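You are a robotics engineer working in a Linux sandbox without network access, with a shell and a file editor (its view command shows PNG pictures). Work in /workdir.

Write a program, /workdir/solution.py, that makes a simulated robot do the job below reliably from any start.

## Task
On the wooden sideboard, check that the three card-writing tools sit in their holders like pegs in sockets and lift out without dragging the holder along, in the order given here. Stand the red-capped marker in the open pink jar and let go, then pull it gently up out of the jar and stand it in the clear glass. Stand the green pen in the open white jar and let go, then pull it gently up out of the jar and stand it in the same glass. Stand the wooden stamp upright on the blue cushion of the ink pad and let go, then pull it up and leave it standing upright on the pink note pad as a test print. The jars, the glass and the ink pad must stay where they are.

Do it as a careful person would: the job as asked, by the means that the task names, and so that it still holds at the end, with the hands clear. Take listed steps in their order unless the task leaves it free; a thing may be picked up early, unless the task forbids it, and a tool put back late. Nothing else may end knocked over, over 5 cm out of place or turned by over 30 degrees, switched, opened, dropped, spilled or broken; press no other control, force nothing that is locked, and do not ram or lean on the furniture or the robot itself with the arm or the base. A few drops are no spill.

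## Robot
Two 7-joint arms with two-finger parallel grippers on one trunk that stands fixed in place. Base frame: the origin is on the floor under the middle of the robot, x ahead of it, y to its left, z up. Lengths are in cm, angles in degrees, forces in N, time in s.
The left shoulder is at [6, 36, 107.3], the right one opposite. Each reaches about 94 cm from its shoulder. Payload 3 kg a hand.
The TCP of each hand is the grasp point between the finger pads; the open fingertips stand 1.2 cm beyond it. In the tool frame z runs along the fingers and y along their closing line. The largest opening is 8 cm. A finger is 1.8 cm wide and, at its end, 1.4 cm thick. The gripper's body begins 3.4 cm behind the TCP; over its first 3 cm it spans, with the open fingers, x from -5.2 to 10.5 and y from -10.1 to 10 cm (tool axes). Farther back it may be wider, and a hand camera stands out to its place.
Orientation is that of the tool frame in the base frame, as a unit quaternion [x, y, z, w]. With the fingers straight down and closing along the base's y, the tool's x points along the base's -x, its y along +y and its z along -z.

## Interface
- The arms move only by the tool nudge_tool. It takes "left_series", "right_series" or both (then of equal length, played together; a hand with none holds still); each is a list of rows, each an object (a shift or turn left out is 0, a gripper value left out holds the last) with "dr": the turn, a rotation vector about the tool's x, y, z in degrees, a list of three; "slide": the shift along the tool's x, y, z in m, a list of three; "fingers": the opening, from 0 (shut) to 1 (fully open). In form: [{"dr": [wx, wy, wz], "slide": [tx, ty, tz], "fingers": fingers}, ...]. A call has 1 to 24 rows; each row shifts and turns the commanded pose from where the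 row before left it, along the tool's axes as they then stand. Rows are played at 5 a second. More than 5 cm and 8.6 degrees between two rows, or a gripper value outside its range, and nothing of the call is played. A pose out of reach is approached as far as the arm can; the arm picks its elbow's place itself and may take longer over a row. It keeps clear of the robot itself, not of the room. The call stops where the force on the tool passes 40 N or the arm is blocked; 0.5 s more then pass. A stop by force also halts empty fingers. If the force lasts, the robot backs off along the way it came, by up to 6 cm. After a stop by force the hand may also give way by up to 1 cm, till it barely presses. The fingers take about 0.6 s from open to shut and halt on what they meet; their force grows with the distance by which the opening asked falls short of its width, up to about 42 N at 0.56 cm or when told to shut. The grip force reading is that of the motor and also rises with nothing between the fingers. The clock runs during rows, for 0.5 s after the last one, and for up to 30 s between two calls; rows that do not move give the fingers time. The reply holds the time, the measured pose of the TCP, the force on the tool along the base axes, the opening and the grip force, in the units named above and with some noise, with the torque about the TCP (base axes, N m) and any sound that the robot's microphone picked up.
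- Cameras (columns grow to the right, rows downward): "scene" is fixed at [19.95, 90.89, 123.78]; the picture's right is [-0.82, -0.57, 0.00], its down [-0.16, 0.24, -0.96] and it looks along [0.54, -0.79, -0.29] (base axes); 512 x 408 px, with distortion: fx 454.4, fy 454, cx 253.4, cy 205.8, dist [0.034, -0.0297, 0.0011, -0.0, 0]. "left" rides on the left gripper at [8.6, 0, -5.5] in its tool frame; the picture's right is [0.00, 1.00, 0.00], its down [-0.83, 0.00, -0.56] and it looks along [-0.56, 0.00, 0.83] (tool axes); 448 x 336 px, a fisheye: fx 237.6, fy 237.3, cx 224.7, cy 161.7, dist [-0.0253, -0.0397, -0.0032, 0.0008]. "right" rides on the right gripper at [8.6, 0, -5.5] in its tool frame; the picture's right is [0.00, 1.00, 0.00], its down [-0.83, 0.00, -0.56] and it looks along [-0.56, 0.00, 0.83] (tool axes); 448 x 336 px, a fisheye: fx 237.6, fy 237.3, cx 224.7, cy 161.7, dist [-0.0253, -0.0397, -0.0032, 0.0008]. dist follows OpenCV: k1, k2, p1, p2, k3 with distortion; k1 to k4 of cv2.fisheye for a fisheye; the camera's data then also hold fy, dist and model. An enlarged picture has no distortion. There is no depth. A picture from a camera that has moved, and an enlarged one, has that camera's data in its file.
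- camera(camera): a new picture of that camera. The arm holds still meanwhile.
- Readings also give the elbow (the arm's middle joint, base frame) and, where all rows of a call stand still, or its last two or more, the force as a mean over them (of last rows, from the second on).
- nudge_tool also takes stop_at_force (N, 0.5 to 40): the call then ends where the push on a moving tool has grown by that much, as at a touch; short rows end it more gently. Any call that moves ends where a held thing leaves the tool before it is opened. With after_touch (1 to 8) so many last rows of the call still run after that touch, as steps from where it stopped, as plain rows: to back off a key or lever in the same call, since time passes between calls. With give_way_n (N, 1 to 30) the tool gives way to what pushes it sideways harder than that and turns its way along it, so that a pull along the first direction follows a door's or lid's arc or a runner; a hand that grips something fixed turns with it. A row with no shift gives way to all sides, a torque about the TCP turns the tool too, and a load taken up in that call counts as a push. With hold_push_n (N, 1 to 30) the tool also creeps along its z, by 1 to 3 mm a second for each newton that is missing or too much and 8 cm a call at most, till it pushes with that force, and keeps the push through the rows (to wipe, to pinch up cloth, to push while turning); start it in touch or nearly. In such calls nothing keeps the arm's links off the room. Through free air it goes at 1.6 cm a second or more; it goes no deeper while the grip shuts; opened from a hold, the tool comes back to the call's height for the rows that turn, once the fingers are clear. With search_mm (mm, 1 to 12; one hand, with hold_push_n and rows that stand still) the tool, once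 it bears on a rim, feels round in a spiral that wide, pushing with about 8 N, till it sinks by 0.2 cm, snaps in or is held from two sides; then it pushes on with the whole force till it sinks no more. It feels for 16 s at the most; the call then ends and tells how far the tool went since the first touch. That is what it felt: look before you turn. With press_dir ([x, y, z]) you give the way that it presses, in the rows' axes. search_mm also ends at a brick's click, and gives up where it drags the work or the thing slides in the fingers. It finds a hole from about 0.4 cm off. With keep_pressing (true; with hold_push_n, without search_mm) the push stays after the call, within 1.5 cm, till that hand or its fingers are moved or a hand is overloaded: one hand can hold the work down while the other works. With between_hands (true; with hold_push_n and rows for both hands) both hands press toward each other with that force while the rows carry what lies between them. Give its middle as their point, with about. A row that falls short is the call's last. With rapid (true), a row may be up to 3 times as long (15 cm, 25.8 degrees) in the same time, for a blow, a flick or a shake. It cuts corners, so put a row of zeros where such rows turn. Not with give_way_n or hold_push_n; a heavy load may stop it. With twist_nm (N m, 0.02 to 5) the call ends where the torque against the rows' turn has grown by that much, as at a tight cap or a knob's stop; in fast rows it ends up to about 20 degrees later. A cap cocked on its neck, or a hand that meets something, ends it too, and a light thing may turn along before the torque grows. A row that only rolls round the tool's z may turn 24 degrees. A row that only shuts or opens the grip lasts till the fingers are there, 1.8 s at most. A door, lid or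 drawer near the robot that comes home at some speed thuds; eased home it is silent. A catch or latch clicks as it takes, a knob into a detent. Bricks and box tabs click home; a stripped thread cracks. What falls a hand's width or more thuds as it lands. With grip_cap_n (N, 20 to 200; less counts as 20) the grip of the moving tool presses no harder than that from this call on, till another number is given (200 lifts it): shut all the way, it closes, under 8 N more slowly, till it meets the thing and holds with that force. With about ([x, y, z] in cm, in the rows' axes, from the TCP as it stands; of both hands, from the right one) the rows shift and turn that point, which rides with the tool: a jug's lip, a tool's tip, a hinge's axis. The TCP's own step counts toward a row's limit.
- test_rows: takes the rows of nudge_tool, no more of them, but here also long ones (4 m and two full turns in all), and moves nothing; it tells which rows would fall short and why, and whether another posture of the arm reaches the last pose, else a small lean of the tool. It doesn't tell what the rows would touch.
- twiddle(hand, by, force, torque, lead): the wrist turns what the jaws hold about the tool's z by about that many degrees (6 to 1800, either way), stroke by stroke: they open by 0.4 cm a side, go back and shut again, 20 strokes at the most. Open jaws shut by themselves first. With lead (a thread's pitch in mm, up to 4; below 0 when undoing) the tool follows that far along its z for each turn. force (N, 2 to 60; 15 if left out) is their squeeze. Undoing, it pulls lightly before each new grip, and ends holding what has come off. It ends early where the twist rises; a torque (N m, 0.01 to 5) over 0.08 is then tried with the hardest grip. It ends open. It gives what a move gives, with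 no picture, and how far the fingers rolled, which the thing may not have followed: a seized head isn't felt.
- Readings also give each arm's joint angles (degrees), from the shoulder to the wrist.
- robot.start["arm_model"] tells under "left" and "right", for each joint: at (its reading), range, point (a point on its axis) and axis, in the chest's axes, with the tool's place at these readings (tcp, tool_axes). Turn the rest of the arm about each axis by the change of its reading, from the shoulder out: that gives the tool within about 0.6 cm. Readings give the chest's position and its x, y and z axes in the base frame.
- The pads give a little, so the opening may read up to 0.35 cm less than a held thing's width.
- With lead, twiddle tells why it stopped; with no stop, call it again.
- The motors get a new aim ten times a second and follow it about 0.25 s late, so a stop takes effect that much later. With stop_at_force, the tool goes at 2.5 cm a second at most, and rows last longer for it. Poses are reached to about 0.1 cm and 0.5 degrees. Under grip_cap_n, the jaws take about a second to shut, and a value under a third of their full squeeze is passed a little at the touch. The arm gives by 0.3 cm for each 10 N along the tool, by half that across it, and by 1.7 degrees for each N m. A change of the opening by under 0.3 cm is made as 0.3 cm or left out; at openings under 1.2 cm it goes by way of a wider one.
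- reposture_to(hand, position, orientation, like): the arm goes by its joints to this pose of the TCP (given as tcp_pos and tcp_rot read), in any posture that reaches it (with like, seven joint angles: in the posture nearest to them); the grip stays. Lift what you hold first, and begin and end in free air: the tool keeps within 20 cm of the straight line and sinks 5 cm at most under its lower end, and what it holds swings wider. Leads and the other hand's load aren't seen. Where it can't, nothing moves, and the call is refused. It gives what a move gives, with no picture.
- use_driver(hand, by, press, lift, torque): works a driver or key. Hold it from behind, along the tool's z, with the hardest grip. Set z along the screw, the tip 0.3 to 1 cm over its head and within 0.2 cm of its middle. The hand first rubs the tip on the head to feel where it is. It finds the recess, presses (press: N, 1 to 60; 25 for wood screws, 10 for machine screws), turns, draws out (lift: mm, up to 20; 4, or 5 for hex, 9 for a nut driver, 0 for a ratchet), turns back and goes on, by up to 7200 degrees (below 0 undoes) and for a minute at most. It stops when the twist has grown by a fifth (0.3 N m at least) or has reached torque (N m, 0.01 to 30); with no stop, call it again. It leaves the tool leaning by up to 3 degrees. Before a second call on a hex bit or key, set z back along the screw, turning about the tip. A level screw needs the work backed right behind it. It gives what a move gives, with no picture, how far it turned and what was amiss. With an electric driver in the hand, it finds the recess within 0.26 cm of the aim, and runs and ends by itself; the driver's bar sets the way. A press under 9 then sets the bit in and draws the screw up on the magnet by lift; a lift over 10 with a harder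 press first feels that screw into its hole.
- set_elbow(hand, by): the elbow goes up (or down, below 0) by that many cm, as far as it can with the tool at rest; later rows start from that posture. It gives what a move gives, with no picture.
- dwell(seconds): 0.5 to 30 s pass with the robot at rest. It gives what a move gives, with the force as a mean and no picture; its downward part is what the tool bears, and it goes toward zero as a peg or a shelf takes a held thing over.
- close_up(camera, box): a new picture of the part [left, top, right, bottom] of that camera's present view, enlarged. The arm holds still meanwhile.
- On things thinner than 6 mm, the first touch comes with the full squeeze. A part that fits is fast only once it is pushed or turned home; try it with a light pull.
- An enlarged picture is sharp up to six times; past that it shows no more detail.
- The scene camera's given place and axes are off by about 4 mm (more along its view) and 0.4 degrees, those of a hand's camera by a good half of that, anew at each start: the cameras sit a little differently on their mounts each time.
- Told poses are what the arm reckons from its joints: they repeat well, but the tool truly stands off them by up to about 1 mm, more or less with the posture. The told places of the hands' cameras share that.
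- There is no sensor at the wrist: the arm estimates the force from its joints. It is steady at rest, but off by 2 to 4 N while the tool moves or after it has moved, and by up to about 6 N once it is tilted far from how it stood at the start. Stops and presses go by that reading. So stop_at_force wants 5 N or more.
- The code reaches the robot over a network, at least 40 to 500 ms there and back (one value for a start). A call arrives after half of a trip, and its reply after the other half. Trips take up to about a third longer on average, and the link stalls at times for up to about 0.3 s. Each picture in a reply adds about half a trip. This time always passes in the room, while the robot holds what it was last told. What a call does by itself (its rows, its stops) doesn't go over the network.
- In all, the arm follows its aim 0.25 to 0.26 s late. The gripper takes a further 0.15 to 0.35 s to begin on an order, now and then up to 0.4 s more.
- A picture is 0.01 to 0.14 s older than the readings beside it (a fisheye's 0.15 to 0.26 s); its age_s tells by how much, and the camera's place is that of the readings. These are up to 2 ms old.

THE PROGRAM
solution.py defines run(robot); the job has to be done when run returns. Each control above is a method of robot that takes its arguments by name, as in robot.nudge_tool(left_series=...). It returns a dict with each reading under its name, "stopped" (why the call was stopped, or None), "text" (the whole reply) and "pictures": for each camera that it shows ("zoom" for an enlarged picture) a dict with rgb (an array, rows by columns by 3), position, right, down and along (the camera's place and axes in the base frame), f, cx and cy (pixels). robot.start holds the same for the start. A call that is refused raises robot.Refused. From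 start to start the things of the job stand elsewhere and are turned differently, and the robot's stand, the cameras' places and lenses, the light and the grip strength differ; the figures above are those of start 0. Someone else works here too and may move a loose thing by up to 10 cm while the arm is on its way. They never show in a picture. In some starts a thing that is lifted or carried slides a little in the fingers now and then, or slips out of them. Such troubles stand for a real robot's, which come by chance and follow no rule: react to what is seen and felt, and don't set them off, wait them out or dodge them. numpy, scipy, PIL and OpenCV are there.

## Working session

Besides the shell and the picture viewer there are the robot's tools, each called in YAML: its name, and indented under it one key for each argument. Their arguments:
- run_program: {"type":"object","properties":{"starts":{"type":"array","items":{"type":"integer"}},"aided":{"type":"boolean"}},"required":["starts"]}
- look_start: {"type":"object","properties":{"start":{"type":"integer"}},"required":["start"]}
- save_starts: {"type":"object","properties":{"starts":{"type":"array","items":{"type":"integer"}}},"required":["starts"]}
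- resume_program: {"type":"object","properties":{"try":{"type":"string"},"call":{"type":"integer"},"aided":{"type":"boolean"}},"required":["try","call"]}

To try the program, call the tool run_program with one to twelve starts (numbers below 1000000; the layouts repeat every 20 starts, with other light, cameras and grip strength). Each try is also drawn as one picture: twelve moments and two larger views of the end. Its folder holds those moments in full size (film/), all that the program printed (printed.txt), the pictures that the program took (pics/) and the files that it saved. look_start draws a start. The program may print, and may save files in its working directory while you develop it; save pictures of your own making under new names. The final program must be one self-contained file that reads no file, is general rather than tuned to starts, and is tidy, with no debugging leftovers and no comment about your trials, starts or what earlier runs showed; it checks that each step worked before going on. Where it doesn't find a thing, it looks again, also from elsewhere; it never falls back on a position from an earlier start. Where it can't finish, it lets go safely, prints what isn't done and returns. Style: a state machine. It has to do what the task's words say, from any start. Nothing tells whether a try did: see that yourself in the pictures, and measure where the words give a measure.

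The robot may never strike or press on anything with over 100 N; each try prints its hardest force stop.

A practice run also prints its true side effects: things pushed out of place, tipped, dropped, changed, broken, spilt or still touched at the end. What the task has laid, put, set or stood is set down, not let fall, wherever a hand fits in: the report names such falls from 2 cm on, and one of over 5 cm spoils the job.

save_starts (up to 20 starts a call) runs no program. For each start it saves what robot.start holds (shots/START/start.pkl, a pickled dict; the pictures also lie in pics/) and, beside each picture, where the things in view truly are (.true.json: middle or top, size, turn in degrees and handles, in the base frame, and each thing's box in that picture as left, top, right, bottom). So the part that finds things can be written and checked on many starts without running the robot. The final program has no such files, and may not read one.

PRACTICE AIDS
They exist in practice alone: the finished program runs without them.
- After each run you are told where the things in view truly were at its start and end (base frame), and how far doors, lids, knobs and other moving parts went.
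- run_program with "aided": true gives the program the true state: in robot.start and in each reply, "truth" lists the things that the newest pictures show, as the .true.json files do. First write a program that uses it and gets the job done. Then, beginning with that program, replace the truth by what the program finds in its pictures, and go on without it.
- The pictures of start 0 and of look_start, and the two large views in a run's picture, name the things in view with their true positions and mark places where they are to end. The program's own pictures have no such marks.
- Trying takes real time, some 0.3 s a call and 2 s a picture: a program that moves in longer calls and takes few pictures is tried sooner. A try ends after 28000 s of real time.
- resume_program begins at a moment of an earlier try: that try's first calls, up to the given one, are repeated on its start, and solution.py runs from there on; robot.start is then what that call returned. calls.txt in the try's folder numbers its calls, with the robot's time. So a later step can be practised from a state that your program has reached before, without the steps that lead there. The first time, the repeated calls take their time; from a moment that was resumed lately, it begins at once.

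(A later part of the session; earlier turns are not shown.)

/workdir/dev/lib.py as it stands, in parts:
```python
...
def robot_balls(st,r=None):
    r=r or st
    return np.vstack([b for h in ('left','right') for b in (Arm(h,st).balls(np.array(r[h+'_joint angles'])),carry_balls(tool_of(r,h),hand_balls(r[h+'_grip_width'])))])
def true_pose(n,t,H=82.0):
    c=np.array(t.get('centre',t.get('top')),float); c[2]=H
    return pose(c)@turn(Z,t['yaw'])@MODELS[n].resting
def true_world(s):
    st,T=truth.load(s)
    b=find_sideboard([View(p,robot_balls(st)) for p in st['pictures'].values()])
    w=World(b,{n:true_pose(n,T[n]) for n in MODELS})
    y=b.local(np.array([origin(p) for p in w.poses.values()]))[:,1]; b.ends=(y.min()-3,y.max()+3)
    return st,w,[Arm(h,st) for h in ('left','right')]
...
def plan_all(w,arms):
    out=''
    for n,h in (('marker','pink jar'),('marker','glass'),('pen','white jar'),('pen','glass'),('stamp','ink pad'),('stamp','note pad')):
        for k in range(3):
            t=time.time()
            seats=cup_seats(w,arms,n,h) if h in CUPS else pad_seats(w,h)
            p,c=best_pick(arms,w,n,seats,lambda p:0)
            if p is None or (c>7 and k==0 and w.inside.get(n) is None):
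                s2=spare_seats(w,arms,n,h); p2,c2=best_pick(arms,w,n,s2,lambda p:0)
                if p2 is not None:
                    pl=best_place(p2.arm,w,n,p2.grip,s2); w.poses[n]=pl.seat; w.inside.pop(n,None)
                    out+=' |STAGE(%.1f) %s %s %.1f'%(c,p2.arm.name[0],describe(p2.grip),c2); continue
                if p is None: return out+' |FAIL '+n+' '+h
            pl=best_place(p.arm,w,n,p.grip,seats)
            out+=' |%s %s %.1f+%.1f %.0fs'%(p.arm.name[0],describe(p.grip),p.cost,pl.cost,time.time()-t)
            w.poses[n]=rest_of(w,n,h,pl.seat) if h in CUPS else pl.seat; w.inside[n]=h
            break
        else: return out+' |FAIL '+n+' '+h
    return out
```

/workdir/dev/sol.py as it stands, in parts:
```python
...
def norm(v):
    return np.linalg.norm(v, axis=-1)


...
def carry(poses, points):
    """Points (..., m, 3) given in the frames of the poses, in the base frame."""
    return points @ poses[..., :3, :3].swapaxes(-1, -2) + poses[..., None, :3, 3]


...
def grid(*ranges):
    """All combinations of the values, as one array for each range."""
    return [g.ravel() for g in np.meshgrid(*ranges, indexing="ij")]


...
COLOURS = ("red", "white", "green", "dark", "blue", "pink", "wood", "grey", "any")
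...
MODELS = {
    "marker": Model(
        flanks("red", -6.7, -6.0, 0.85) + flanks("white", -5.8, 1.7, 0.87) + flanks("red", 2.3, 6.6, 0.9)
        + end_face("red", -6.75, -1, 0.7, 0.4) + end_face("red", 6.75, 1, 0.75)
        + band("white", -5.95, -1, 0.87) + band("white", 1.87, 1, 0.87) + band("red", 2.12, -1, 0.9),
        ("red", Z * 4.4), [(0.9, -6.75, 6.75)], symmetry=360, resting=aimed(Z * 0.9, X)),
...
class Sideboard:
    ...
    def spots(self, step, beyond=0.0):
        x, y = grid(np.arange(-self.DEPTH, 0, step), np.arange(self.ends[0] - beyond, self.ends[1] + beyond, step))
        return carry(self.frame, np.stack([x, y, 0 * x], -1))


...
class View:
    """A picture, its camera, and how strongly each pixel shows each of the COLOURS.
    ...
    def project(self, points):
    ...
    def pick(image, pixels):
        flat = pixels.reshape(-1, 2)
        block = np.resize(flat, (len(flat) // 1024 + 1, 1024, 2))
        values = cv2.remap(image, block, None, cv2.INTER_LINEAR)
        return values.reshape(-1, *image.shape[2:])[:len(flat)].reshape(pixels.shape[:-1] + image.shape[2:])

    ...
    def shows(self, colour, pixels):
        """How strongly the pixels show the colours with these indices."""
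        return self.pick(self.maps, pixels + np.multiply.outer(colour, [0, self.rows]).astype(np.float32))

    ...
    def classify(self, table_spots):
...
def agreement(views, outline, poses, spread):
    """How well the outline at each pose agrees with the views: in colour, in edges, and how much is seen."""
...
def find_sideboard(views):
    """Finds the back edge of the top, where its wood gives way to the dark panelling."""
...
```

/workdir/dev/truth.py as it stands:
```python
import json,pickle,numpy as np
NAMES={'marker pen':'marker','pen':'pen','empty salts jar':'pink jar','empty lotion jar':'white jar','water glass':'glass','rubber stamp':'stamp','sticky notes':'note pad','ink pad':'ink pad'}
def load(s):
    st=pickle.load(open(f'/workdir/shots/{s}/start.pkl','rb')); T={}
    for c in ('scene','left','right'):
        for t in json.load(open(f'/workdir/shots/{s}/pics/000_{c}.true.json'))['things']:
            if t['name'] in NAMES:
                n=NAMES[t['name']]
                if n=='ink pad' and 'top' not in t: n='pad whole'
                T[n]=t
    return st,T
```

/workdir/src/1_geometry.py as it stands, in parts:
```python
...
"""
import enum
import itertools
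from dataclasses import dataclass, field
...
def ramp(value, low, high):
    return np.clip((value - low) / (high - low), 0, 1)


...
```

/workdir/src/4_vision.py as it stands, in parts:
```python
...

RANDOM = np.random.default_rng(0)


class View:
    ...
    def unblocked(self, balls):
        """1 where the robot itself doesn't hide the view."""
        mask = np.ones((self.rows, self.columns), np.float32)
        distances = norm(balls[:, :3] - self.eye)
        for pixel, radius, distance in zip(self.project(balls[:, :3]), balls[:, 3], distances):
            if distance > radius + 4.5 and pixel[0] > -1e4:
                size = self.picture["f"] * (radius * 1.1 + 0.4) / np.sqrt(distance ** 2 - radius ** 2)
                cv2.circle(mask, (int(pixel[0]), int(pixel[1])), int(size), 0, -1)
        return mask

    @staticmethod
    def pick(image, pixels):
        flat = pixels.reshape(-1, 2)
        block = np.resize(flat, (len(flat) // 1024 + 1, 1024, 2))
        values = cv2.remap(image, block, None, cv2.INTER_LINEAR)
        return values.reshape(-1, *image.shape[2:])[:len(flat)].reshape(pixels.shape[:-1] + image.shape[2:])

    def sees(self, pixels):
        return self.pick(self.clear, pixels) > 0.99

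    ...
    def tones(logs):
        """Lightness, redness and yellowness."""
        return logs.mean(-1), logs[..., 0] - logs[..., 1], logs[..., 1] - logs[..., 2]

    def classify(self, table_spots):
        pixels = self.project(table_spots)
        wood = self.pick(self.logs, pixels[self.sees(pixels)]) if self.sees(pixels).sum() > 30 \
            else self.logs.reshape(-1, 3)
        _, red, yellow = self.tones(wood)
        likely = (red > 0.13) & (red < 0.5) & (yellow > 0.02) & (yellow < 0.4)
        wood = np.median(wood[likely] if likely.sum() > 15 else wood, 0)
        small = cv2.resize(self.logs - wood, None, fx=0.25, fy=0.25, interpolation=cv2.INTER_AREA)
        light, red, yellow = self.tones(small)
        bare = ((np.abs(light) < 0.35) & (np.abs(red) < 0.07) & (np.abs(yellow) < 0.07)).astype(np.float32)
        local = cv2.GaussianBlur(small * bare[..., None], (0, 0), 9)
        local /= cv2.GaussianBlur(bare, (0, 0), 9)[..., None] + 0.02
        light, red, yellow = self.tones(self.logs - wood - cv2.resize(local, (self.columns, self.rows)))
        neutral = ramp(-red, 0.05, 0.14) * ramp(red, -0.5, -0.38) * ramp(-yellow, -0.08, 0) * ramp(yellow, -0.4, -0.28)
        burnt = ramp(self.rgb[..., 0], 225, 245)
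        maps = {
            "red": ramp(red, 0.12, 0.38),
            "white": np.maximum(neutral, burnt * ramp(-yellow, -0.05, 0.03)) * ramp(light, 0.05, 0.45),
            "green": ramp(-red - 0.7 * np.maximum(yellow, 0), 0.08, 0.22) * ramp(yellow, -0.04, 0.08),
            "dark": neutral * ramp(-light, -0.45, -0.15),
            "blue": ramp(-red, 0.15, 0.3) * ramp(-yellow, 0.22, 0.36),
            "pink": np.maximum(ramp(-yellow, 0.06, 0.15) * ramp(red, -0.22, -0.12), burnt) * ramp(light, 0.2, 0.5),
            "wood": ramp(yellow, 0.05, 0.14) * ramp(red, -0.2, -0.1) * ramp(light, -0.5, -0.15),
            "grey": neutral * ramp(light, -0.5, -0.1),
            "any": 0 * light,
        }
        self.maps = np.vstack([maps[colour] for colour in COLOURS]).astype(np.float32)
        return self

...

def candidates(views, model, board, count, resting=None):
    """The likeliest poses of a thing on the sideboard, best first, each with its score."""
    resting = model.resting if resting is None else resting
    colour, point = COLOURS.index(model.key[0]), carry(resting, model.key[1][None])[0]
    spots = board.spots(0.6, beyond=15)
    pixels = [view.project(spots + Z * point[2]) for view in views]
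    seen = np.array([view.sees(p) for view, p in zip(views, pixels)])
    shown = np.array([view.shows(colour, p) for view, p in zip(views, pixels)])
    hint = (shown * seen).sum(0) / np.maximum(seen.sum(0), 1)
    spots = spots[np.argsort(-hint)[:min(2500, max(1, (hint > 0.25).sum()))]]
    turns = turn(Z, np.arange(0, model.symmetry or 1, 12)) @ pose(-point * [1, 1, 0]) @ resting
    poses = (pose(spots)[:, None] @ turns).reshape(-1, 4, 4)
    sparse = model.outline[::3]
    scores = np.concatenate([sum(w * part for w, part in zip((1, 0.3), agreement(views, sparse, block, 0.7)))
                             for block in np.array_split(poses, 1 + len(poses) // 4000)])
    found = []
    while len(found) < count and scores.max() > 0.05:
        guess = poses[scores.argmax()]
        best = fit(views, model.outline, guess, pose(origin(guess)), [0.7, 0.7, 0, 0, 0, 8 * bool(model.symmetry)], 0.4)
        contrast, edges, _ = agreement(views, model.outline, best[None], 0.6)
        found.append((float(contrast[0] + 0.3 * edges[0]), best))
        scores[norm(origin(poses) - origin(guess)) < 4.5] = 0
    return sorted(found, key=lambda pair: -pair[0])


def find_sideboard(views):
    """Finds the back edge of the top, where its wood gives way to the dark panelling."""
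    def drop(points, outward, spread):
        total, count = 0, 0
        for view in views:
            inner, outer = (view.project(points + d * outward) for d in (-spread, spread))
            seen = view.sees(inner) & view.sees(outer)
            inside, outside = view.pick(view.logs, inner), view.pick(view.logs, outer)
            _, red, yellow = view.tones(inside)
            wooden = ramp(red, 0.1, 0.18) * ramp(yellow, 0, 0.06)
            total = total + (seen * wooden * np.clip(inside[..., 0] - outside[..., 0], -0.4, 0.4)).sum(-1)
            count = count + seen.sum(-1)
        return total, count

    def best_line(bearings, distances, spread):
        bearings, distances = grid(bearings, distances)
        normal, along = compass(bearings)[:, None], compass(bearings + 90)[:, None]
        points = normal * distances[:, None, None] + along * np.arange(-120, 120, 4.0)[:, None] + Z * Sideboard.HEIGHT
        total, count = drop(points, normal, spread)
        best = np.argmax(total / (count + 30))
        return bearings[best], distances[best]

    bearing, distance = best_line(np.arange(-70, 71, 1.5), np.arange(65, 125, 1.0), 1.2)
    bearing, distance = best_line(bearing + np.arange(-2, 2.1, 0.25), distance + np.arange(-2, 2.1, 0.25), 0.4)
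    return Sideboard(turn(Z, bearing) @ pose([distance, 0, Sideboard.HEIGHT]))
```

View /tmp/a.png

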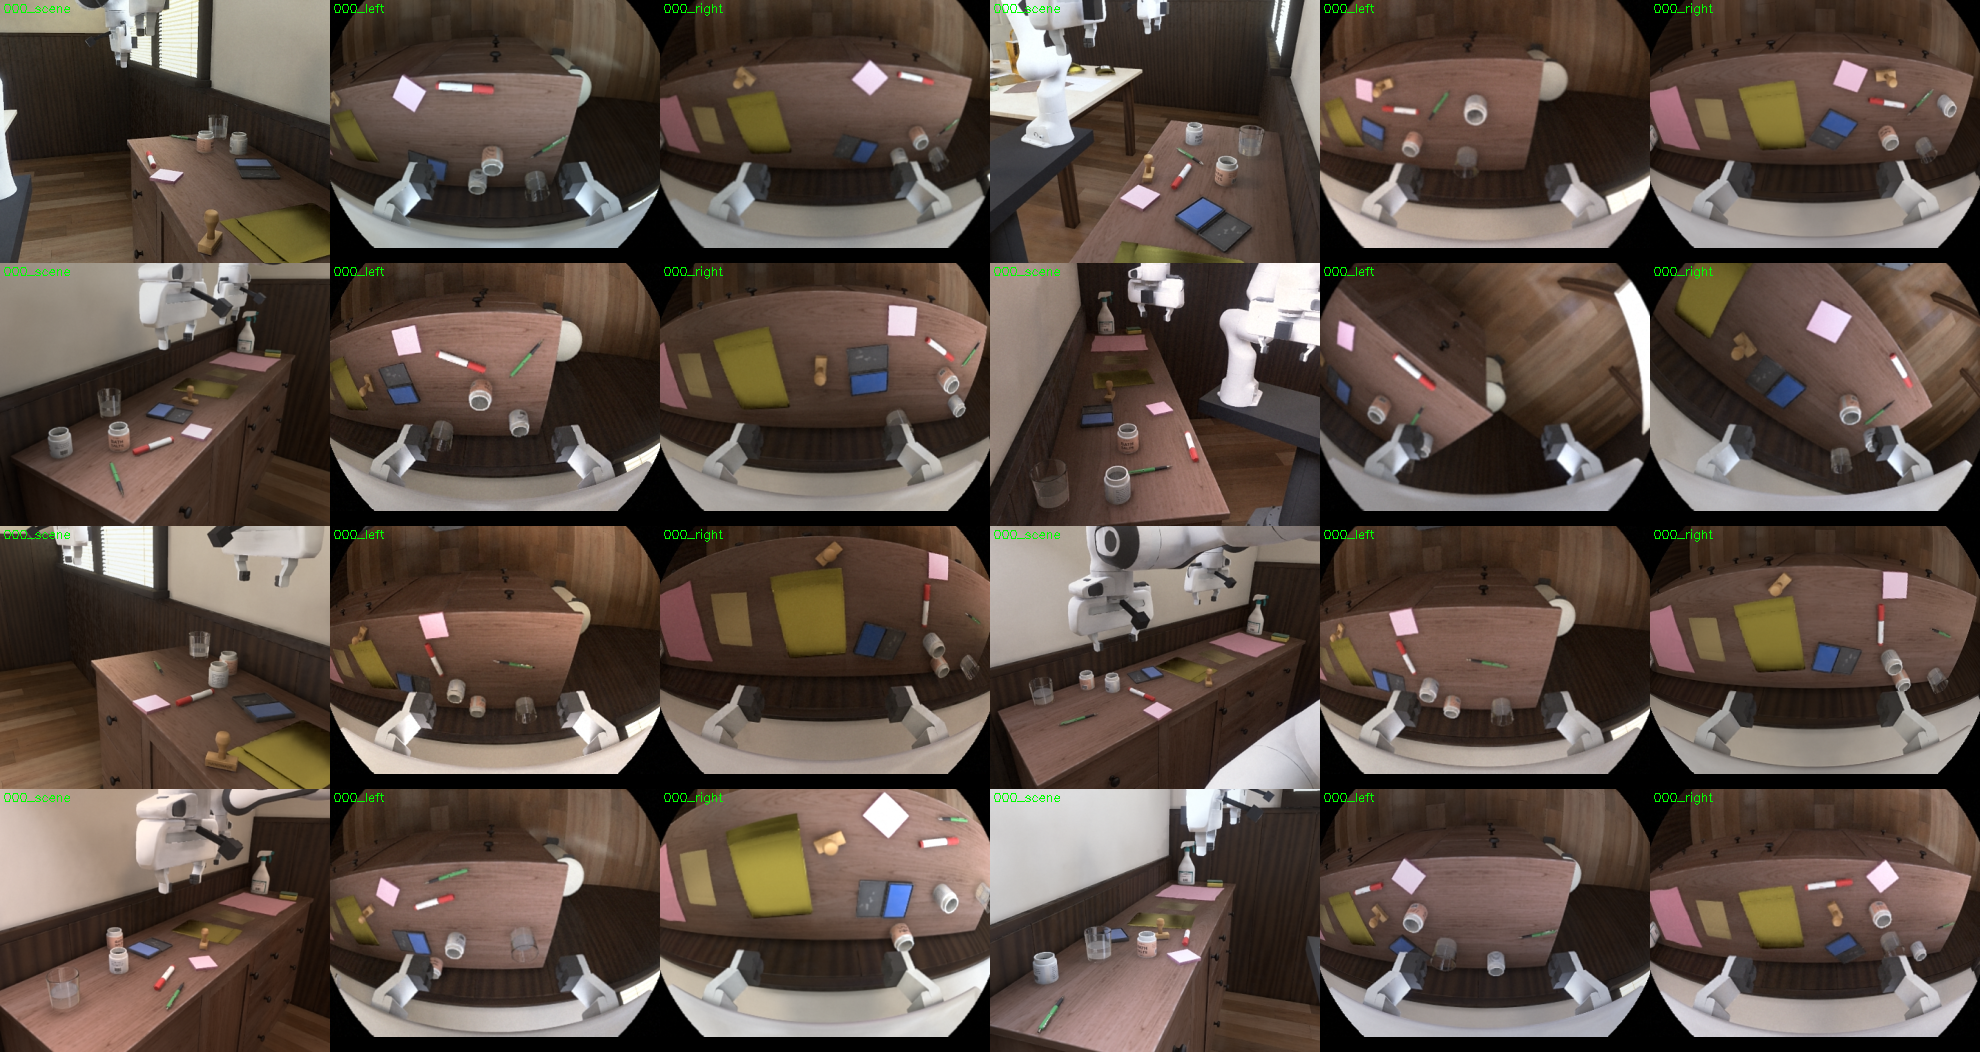

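```bash
cd /workdir/dev && export OMP_NUM_THREADS=1 && cat > v3.py <<'E'
from lib import *
rows=[]
for s,n,c in ((35,'note pad','pink'),(39,'note pad','pink'),(41,'note pad','pink'),(53,'note pad','pink'),(58,'note pad','pink'),(37,'note pad','pink'),(18,'pen','green'),(53,'pen','green'),(9,'pen','green'),(45,'pink jar','white')):
    st,T=truth.load(s)
    V=[View(p,robot_balls(st)) for p in st['pictures'].values()]
    b=find_sideboard(V); sp=b.spots(2.0)
    for v in V: v.classify(sp)
    P=true_pose(n,T[n]); m=MODELS[n]
    k=carry(P,m.key[1][None])
    print(s,n,[np.round(agreement([v],m.outline,P[None],0.6),2).ravel() for v in V],'key',[round(float(v.shows(COLOURS.index(c),v.project(k))[0]),2) for v in V],[v.pick(v.rgb,v.project(k))[0].round() for v in V])
    i=COLOURS.index(c)
    rows.append(np.hstack([cv2.resize(v.maps[i*v.rows:(i+1)*v.rows],(300,225)) for v in V]))
cv2.imwrite('/tmp/a.png',np.hstack([np.vstack(rows[:5]),np.vstack(rows[5:])])*255)
E
python3 v3.py
```

```text
35 note pad [array([0.06, 0.5 , 1.  ]), array([0.  , 0.82, 1.  ]), array([0.09, 0.78, 1.  ])] key [0.35, 0.8, 0.6] [array([232., 226., 236.], dtype=float32), array([241., 221., 244.], dtype=float32), array([237., 227., 255.], dtype=float32)]
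39 note pad [array([0.76, 0.81, 1.  ]), array([0.93, 0.82, 1.  ]), array([0.74, 0.77, 1.  ])] key [0.87, 1.0, 1.0] [array([238., 215., 236.], dtype=float32), array([235., 195., 219.], dtype=float32), array([249., 201., 217.], dtype=float32)]
41 note pad [array([-0.46,  0.72,  1.  ]), array([0.17, 0.79, 1.  ]), array([0.15, 0.79, 1.  ])] key [0.19, 0.89, 1.0] [array([229., 216., 225.], dtype=float32), array([243., 225., 237.], dtype=float32), array([246., 224., 238.], dtype=float32)]
53 note pad [array([0.2 , 0.26, 1.  ]), array([0.93, 0.84, 1.  ]), array([-0.03,  0.82,  1.  ])] key [1.0, 0.8, 0.84] [array([236., 187., 211.], dtype=float32), array([241., 217., 246.], dtype=float32), array([241., 198., 232.], dtype=float32)]
58 note pad [array([0.29, 0.79, 1.  ]), array([0.89, 0.86, 1.  ]), array([0.81, 0.86, 1.  ])] key [0.54, 0.98, 1.0] [array([236., 210., 224.], dtype=float32), array([234., 189., 200.], dtype=float32), array([254., 206., 218.], dtype=float32)]
37 note pad [array([0.14, 0.3 , 1.  ]), array([0.54, 0.82, 1.  ]), array([-0.01,  0.81,  1.  ])] key [1.0, 1.0, 0.3] [array([248., 242., 255.], dtype=float32), array([255., 234., 253.], dtype=float32), array([223., 207., 227.], dtype=float32)]
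18 pen [array([0.26, 0.43, 1.  ]), array([0.77, 0.58, 1.  ]), array([0.74, 0.59, 1.  ])] key [0.61, 0.99, 1.0] [array([97., 98., 74.], dtype=float32), array([ 87., 115.,  80.], dtype=float32), array([115., 125.,  99.], dtype=float32)]
53 pen [array([-0.17,  0.48,  1.  ]), array([0.44, 0.49, 1.  ]), array([0.44, 0.52, 0.68])] key [0.15, 0.96, 1.0] [array([101.,  80.,  65.], dtype=float32), array([ 94., 112.,  85.], dtype=float32), array([ 79., 115.,  80.], dtype=float32)]
9 pen [array([-0.2 ,  0.47,  1.  ]), array([0.36, 0.7 , 1.  ]), array([0.61, 0.68, 1.  ])] key [0.0, 0.0, 0.33] [array([50., 33., 23.], dtype=float32), array([155., 156., 138.], dtype=float32), array([104., 106.,  85.], dtype=float32)]
45 pink jar [array([0.36, 0.55, 1.  ]), array([0.11, 0.8 , 0.59]), array([0.  , 0.07, 0.05])] key [1.0, 0.0, 1.0] [array([199., 181., 175.], dtype=float32), array([111., 106.,  99.], dtype=float32), array([144., 139., 139.], dtype=float32)][ WARN:0@11.458] global loadsave.cpp:1063 imwrite_ Unsupported depth image for selected encoder is fallbacked to CV_8U.
```

View /tmp/a.png

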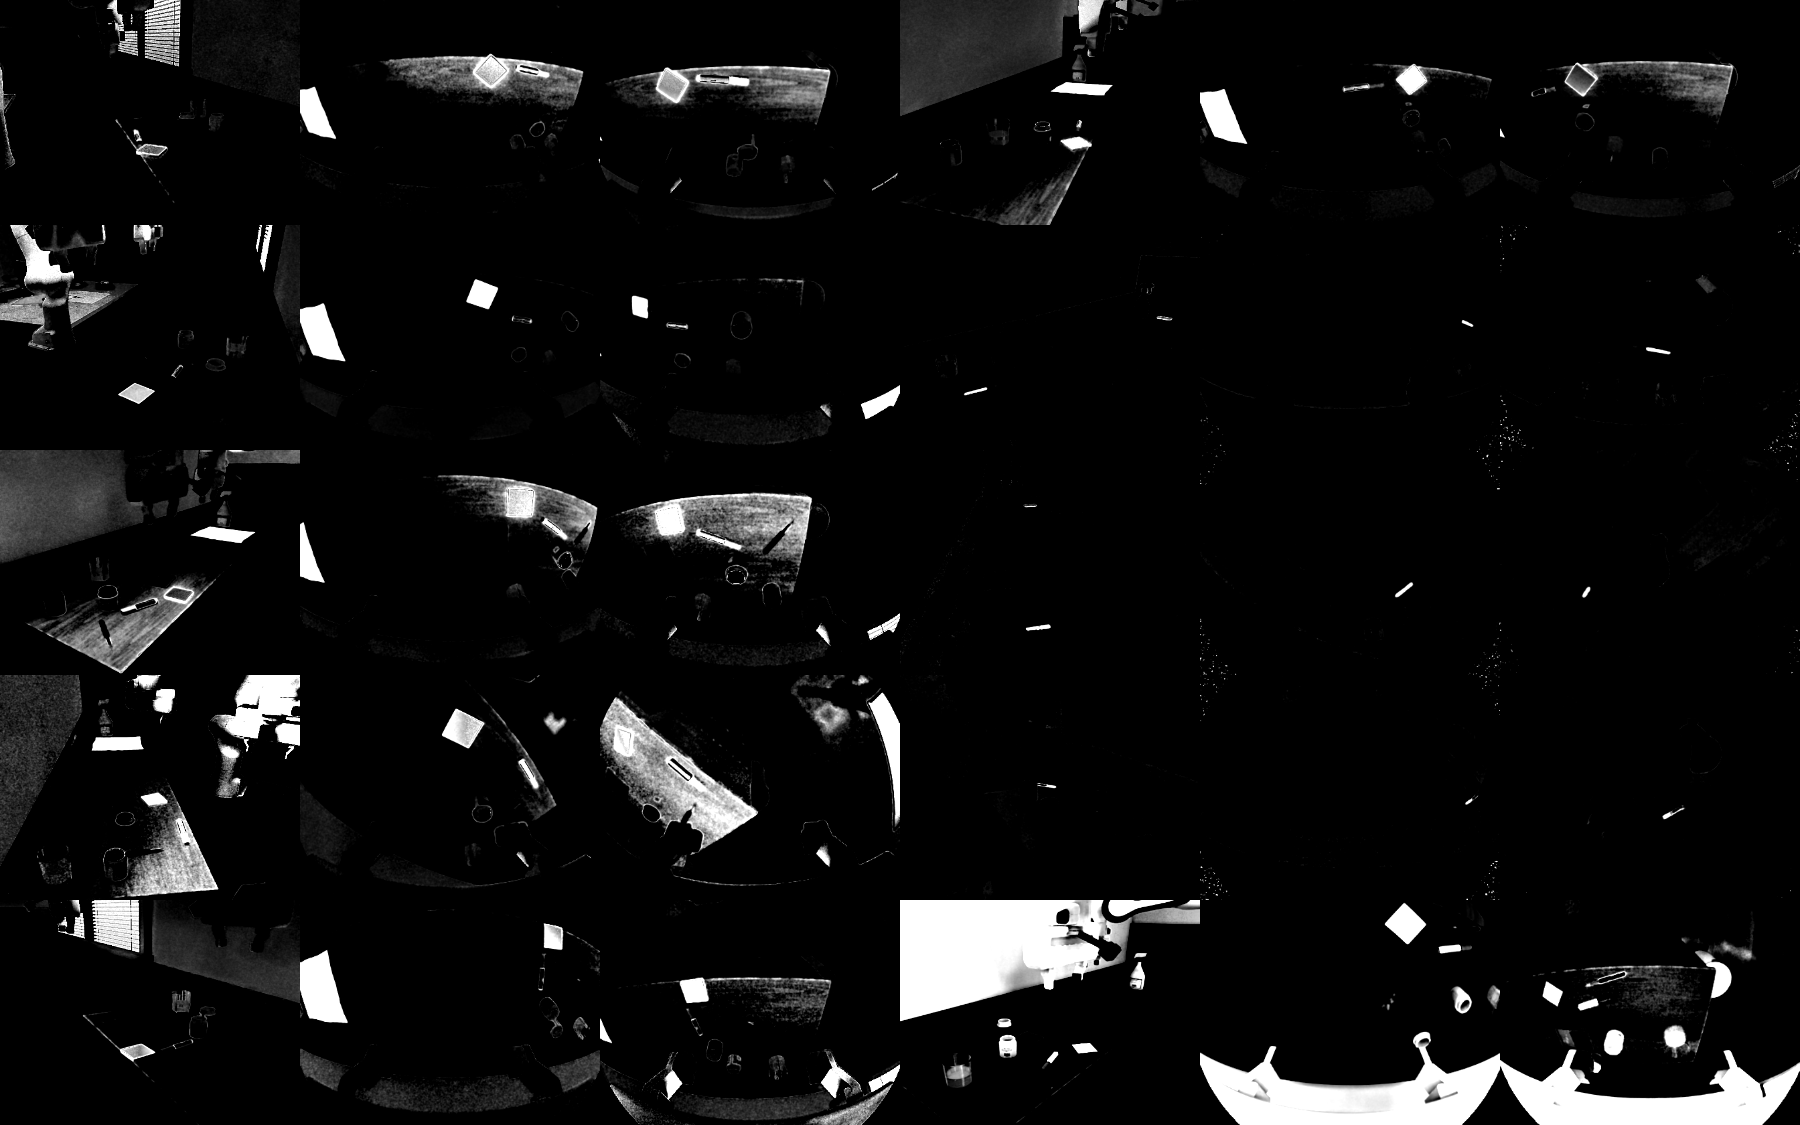

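```bash
cd /workdir && python3 - <<'E'
import re
p='src/4_vision.py'; s=open(p).read()
a=s.index('        small = cv2.resize(self.logs - wood'); b=s.index('        light, red, yellow = self.tones(self.logs - wood - cv2.resize')
s=s[:a]+'''        small = cv2.resize(self.logs - wood, None, fx=0.25, fy=0.25, interpolation=cv2.INTER_AREA)
        local = 0
        for allowance in (0.35, 0.25, 0.25, 0.25):      # follow the wood into shade and sheen
            light, red, yellow = self.tones(small - local)
            bare = ((np.abs(light) < allowance) & (np.abs(red) < 0.07) & (np.abs(yellow) < 0.07)).astype(np.float32)
            local = cv2.GaussianBlur(small * bare[..., None], (0, 0), 7)
            local /= cv2.GaussianBlur(bare, (0, 0), 7)[..., None] + 0.02
'''+s[b:]
s=s.replace('''np.maximum(ramp(-yellow, 0.06, 0.15) * ramp(red, -0.22, -0.12), burnt) * ramp(light, 0.2, 0.5),''',
'''np.maximum(ramp(-yellow, 0.03, 0.12) * ramp(red, -0.26, -0.16), burnt) * ramp(light, 0.15, 0.45),''')
s=s.replace('''    @staticmethod
    def pick(''','''    def behind(self, balls):
        """This view, less what the balls hide."""
        view = copy.copy(self)
        view.clear = self.clear * self.unblocked(balls)
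        return view

    @staticmethod
    def pick(''')
s=s.replace('"""1 where the robot itself doesn\'t hide the view."""','"""1 where the balls don\'t hide the view."""')
a=s.index('def candidates('); b=s.index('def find_sideboard')
s=s[:a]+s[b:]
open(p,'w').write(s)
p='src/1_geometry.py'; s=open(p).read(); s=s.replace('import enum\n','import copy\nimport enum\n'); open(p,'w').write(s)
E
cd dev && sed -i "s/(18,'pen','green'),(53,'pen','green'),(9,'pen','green'),(45,'pink jar','white')/(31,'note pad','pink'),(55,'note pad','pink'),(43,'note pad','pink'),(45,'note pad','pink')/" v3.py && python3 v3.py 2>&1 | cut -c1-130
python3 - <<'E'
import pickle,numpy as np
for s in range(0,60,3):
    st=pickle.load(open(f'/workdir/shots/{s}/start.pkl','rb'))
    print(s,np.round(st['pictures']['scene']['position']),np.round(st['left_joint angles']),np.round(st['right_joint angles']))
print(st['arm_model']['left']['range'],st['arm_model']['right']['range'],st['arm_model']['left']['axis'][0],st['arm_model']['right']['axis'][0])
E
```

```text
[ WARN:0@4.508] global loadsave.cpp:1063 imwrite_ Unsupported depth image for selected encoder is fallbacked to CV_8U.
35 note pad [array([0.23, 0.5 , 1.  ]), array([0.12, 0.82, 1.  ]), array([0.04, 0.78, 1.  ])] key [0.64, 0.8, 0.68] [array([232., 
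39 note pad [array([0.86, 0.81, 1.  ]), array([0.94, 0.82, 1.  ]), array([0.77, 0.77, 1.  ])] key [1.0, 1.0, 1.0] [array([238., 21
41 note pad [array([-0.41,  0.72,  1.  ]), array([0.46, 0.79, 1.  ]), array([0.09, 0.79, 1.  ])] key [0.19, 0.89, 1.0] [array([229
53 note pad [array([0.15, 0.26, 1.  ]), array([0.99, 0.84, 1.  ]), array([0.  , 0.82, 1.  ])] key [1.0, 1.0, 1.0] [array([236., 18
58 note pad [array([0.4 , 0.79, 1.  ]), array([0.97, 0.86, 1.  ]), array([0.72, 0.86, 1.  ])] key [0.73, 1.0, 1.0] [array([236., 2
37 note pad [array([0.14, 0.3 , 1.  ]), array([0.72, 0.82, 1.  ]), array([0.32, 0.81, 1.  ])] key [1.0, 1.0, 0.66] [array([248., 2
31 note pad [array([0.24, 0.52, 1.  ]), array([0.7 , 0.77, 1.  ]), array([0.88, 0.7 , 1.  ])] key [0.53, 1.0, 0.89] [array([221., 
55 note pad [array([0.69, 0.77, 1.  ]), array([0.62, 0.74, 1.  ]), array([0.07, 0.75, 1.  ])] key [1.0, 1.0, 0.0] [array([255., 24
43 note pad [array([0.45, 0.56, 1.  ]), array([0.99, 0.8 , 1.  ]), array([0.63, 0.81, 1.  ])] key [1.0, 1.0, 0.89] [array([255., 2
45 note pad [array([0.66, 0.75, 1.  ]), array([0.98, 0.79, 1.  ]), array([0.57, 0.77, 1.  ])] key [1.0, 1.0, 1.0] [array([255., 21
0 [ 20.  91. 124.] [  0. -27.   3. 129.   1.  78.   2.] [35. -1.  6. 97.  0. 84. 40.]
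3 [ 25. -76. 122.] [  4. -36.   3. 136.   2.  80.   6.] [ 25.  -0.   7. 104.   0.  77.  32.]
6 [ 72. -63. 130.] [  1. -24.   0. 134.  -0.  71.   1.] [16. 11.  5. 86. -1. 83. 21.]
9 [ 28. -56. 128.] [-12. -25.  -2. 129.  -1.  75. -13.] [ 32.  -6.   5. 106.   0.  80.  37.]
12 [  61. -105.  124.] [  2. -29.   1. 129.   1.  80.   2.] [32.  3.  5. 96. -0. 80. 37.]
15 [ 18. -69. 135.] [ -1. -49.  -3. 150.  -2.  79.  -3.] [34.  1.  8. 95. -0. 84. 42.]
18 [ -3.  67. 138.] [  3. -30.  -2. 132.  -1.  79.   1.] [21.  0.  8. 98.  0. 82. 29.]
21 [ 16. 125. 143.] [  1. -27.  -3. 128.  -1.  80.  -2.] [ 25.  -0.   6. 101.   0.  79.  31.]
24 [  5.  79. 130.] [  5. -29.  -3. 125.  -2.  84.   2.] [ 20.  -0.   7. 105.   0.  76.  27.]
27 [ 76. -90. 128.] [  3. -38.   2. 145.   1.  74.   4.] [ 25. -13.   7. 113.   2.  79.  31.]
30 [-27. 119. 120.] [-10. -32.  -3. 128.  -2.  84. -12.] [ 36.   2.   5. 109.  -0.  70.  42.]
33 [127.  22. 124.] [ 49. -14.   5. 120.   1.  75.  54.] [ -5. -46.  -3. 144.  -2.  82.  -7.]
36 [  7.  80. 116.] [ -2. -36.  -2. 144.  -1.  72.  -4.] [23. 20.  2. 80. -0. 80. 25.]
39 [ 84. -66. 132.] [  1. -22.  -2. 120.  -1.  81.  -1.] [ 20. -10.   6. 106.   1.  84.  26.]
42 [ 50. 104. 135.] [ -8. -15.  -1. 119.  -0.  76.  -8.] [ 33.  -4.   5. 112.   0.  72.  38.]
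45 [ 16.  77. 130.] [  2. -27.   2. 129.   1.  78.   3.] [15. 19.  5. 83. -2. 78. 21.]
48 [ 17. -90. 128.] [-10. -38.  -1. 146.  -1.  72. -11.] [26.  7.  6. 89. -1. 84. 32.]
51 [  4.  76. 137.] [  3. -40.   2. 144.   1.  76.   4.] [ 26.   3.   5. 103.  -0.  74.  32.]
54 [-25.  96. 144.] [ -1. -17.   4. 126.   1.  71.   3.] [16. 12.  4. 91. -1. 77. 20.]
57 [  8. -86. 133.] [  3. -33.   2. 135.   1.  78.   4.] [ 22.   2.   4. 102.  -0.  76.  26.]
[[-164.0, 164.0], [-99.0, 99.0], [-164.0, 164.0], [6.0, 174.0], [-164.0, 164.0], [-33.0, 179.0], [-209.0, 119.0]] [[-164.0, 164.0], [-99.0, 99.0], [-164.0, 164.0], [6.0, 174.0], [-164.0, 164.0], [-33.0, 179.0], [-209.0, 119.0]] [0.0, 0.0, -1.0] [0.0, 0.0, 1.0]
```

View /tmp/a.png

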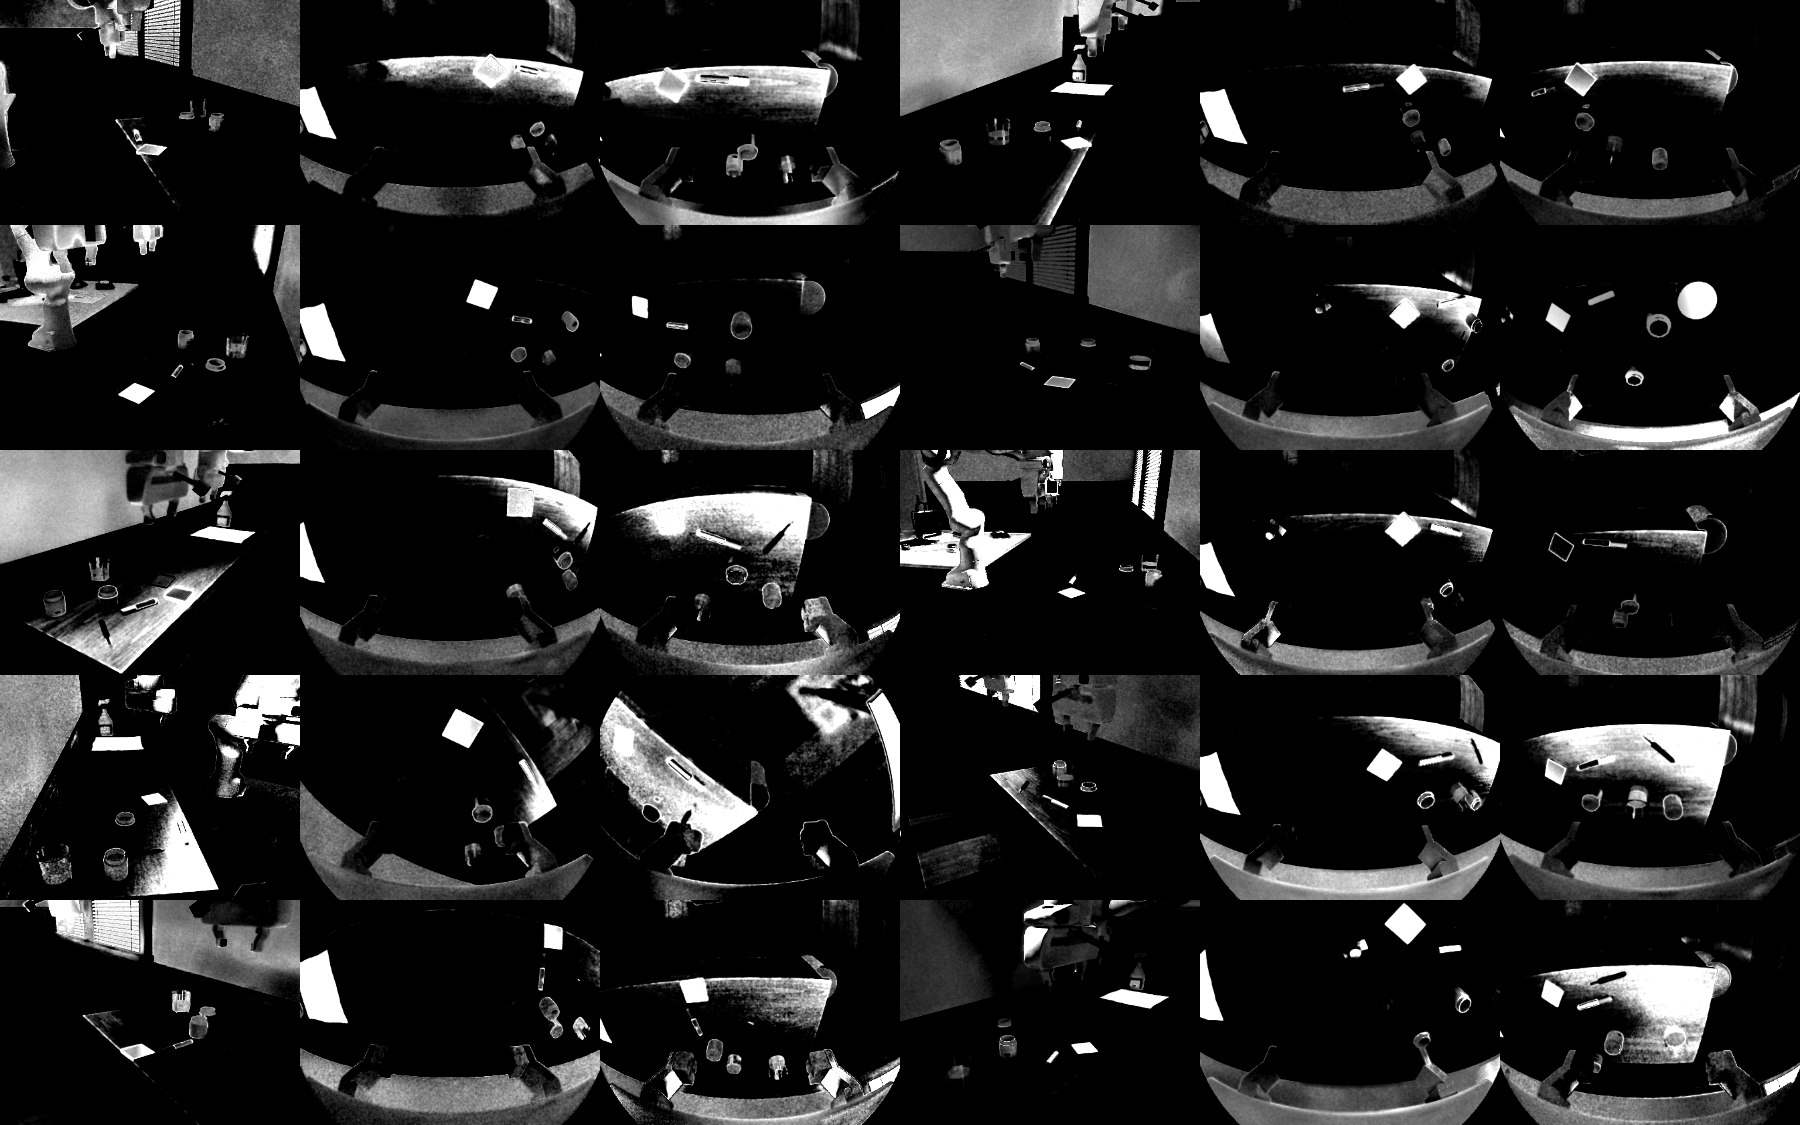

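```bash
cd /workdir && python3 - <<'E'
p='src/4_vision.py'; s=open(p).read()
a=s.index('    def classify('); b=s.index('        neutral = ramp(')
s=s[:a]+'''    def wood(self, table_spots):
        """For each pixel, the colour of the bare top around it, with its shade and sheen."""
        pixels = self.project(table_spots)
        pixels = pixels[self.sees(pixels)]
        logs = self.pick(cv2.blur(self.logs, (3, 3)), pixels)
        _, red, yellow = self.tones(logs)
        bare = (red > 0.1) & (red < 0.5) & (yellow > -0.02) & (yellow < 0.4)
        if bare.sum() < 20:
            return np.median(self.logs) + WOOD
        bare = (np.abs(red - np.median(red[bare])) < 0.16) & (np.abs(yellow - np.median(yellow[bare])) < 0.18)
        rows, columns = grid((np.arange(21) + 0.5) * self.rows / 21, (np.arange(28) + 0.5) * self.columns / 28)
        nearest = np.argsort(norm(np.stack([columns, rows], -1)[:, None] - pixels[bare]), 1)[:, :50]
        return cv2.resize(np.median(logs[bare][nearest], 1).reshape(21, 28, 3), (self.columns, self.rows))

    def classify(self, table_spots):
        light, red, yellow = self.tones(self.logs - self.wood(table_spots))
'''+s[b:]
s=s.replace('RANDOM = np.random.default_rng(0)\n','RANDOM = np.random.default_rng(0)\nWOOD = np.array([0.25, -0.05, -0.2])      # the logarithms of its red, green and blue, in neutral light\n')
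open(p,'w').write(s)
E
cd dev && python3 v3.py 2>&1 | cut -c1-130
```

```text
[ WARN:0@5.804] global loadsave.cpp:1063 imwrite_ Unsupported depth image for selected encoder is fallbacked to CV_8U.
35 note pad [array([0.38, 0.5 , 1.  ]), array([0.95, 0.82, 1.  ]), array([0.77, 0.78, 1.  ])] key [0.85, 1.0, 1.0] [array([232., 2
39 note pad [array([0.85, 0.81, 1.  ]), array([0.95, 0.82, 1.  ]), array([0.83, 0.77, 1.  ])] key [1.0, 1.0, 1.0] [array([238., 21
41 note pad [array([0.42, 0.72, 1.  ]), array([0.81, 0.79, 1.  ]), array([0.81, 0.79, 1.  ])] key [0.53, 0.89, 1.0] [array([229., 
53 note pad [array([0.05, 0.26, 1.  ]), array([0.99, 0.84, 1.  ]), array([0.76, 0.82, 1.  ])] key [1.0, 1.0, 1.0] [array([236., 18
58 note pad [array([0.69, 0.79, 1.  ]), array([0.98, 0.86, 1.  ]), array([1.  , 0.86, 1.  ])] key [0.87, 1.0, 1.0] [array([236., 2
37 note pad [array([0.04, 0.3 , 1.  ]), array([0.98, 0.82, 1.  ]), array([0.81, 0.81, 1.  ])] key [1.0, 1.0, 0.63] [array([248., 2
31 note pad [array([0.24, 0.52, 1.  ]), array([0.99, 0.77, 1.  ]), array([0.82, 0.7 , 1.  ])] key [0.47, 1.0, 0.83] [array([221., 
55 note pad [array([0.71, 0.77, 1.  ]), array([0.92, 0.74, 1.  ]), array([0.06, 0.75, 1.  ])] key [1.0, 1.0, 0.0] [array([255., 24
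43 note pad [array([0.45, 0.56, 1.  ]), array([1. , 0.8, 1. ]), array([0.93, 0.81, 1.  ])] key [1.0, 1.0, 0.96] [array([255., 248.
45 note pad [array([0.67, 0.75, 1.  ]), array([0.98, 0.79, 1.  ]), array([0.74, 0.77, 1.  ])] key [1.0, 1.0, 1.0] [array([255., 21
```

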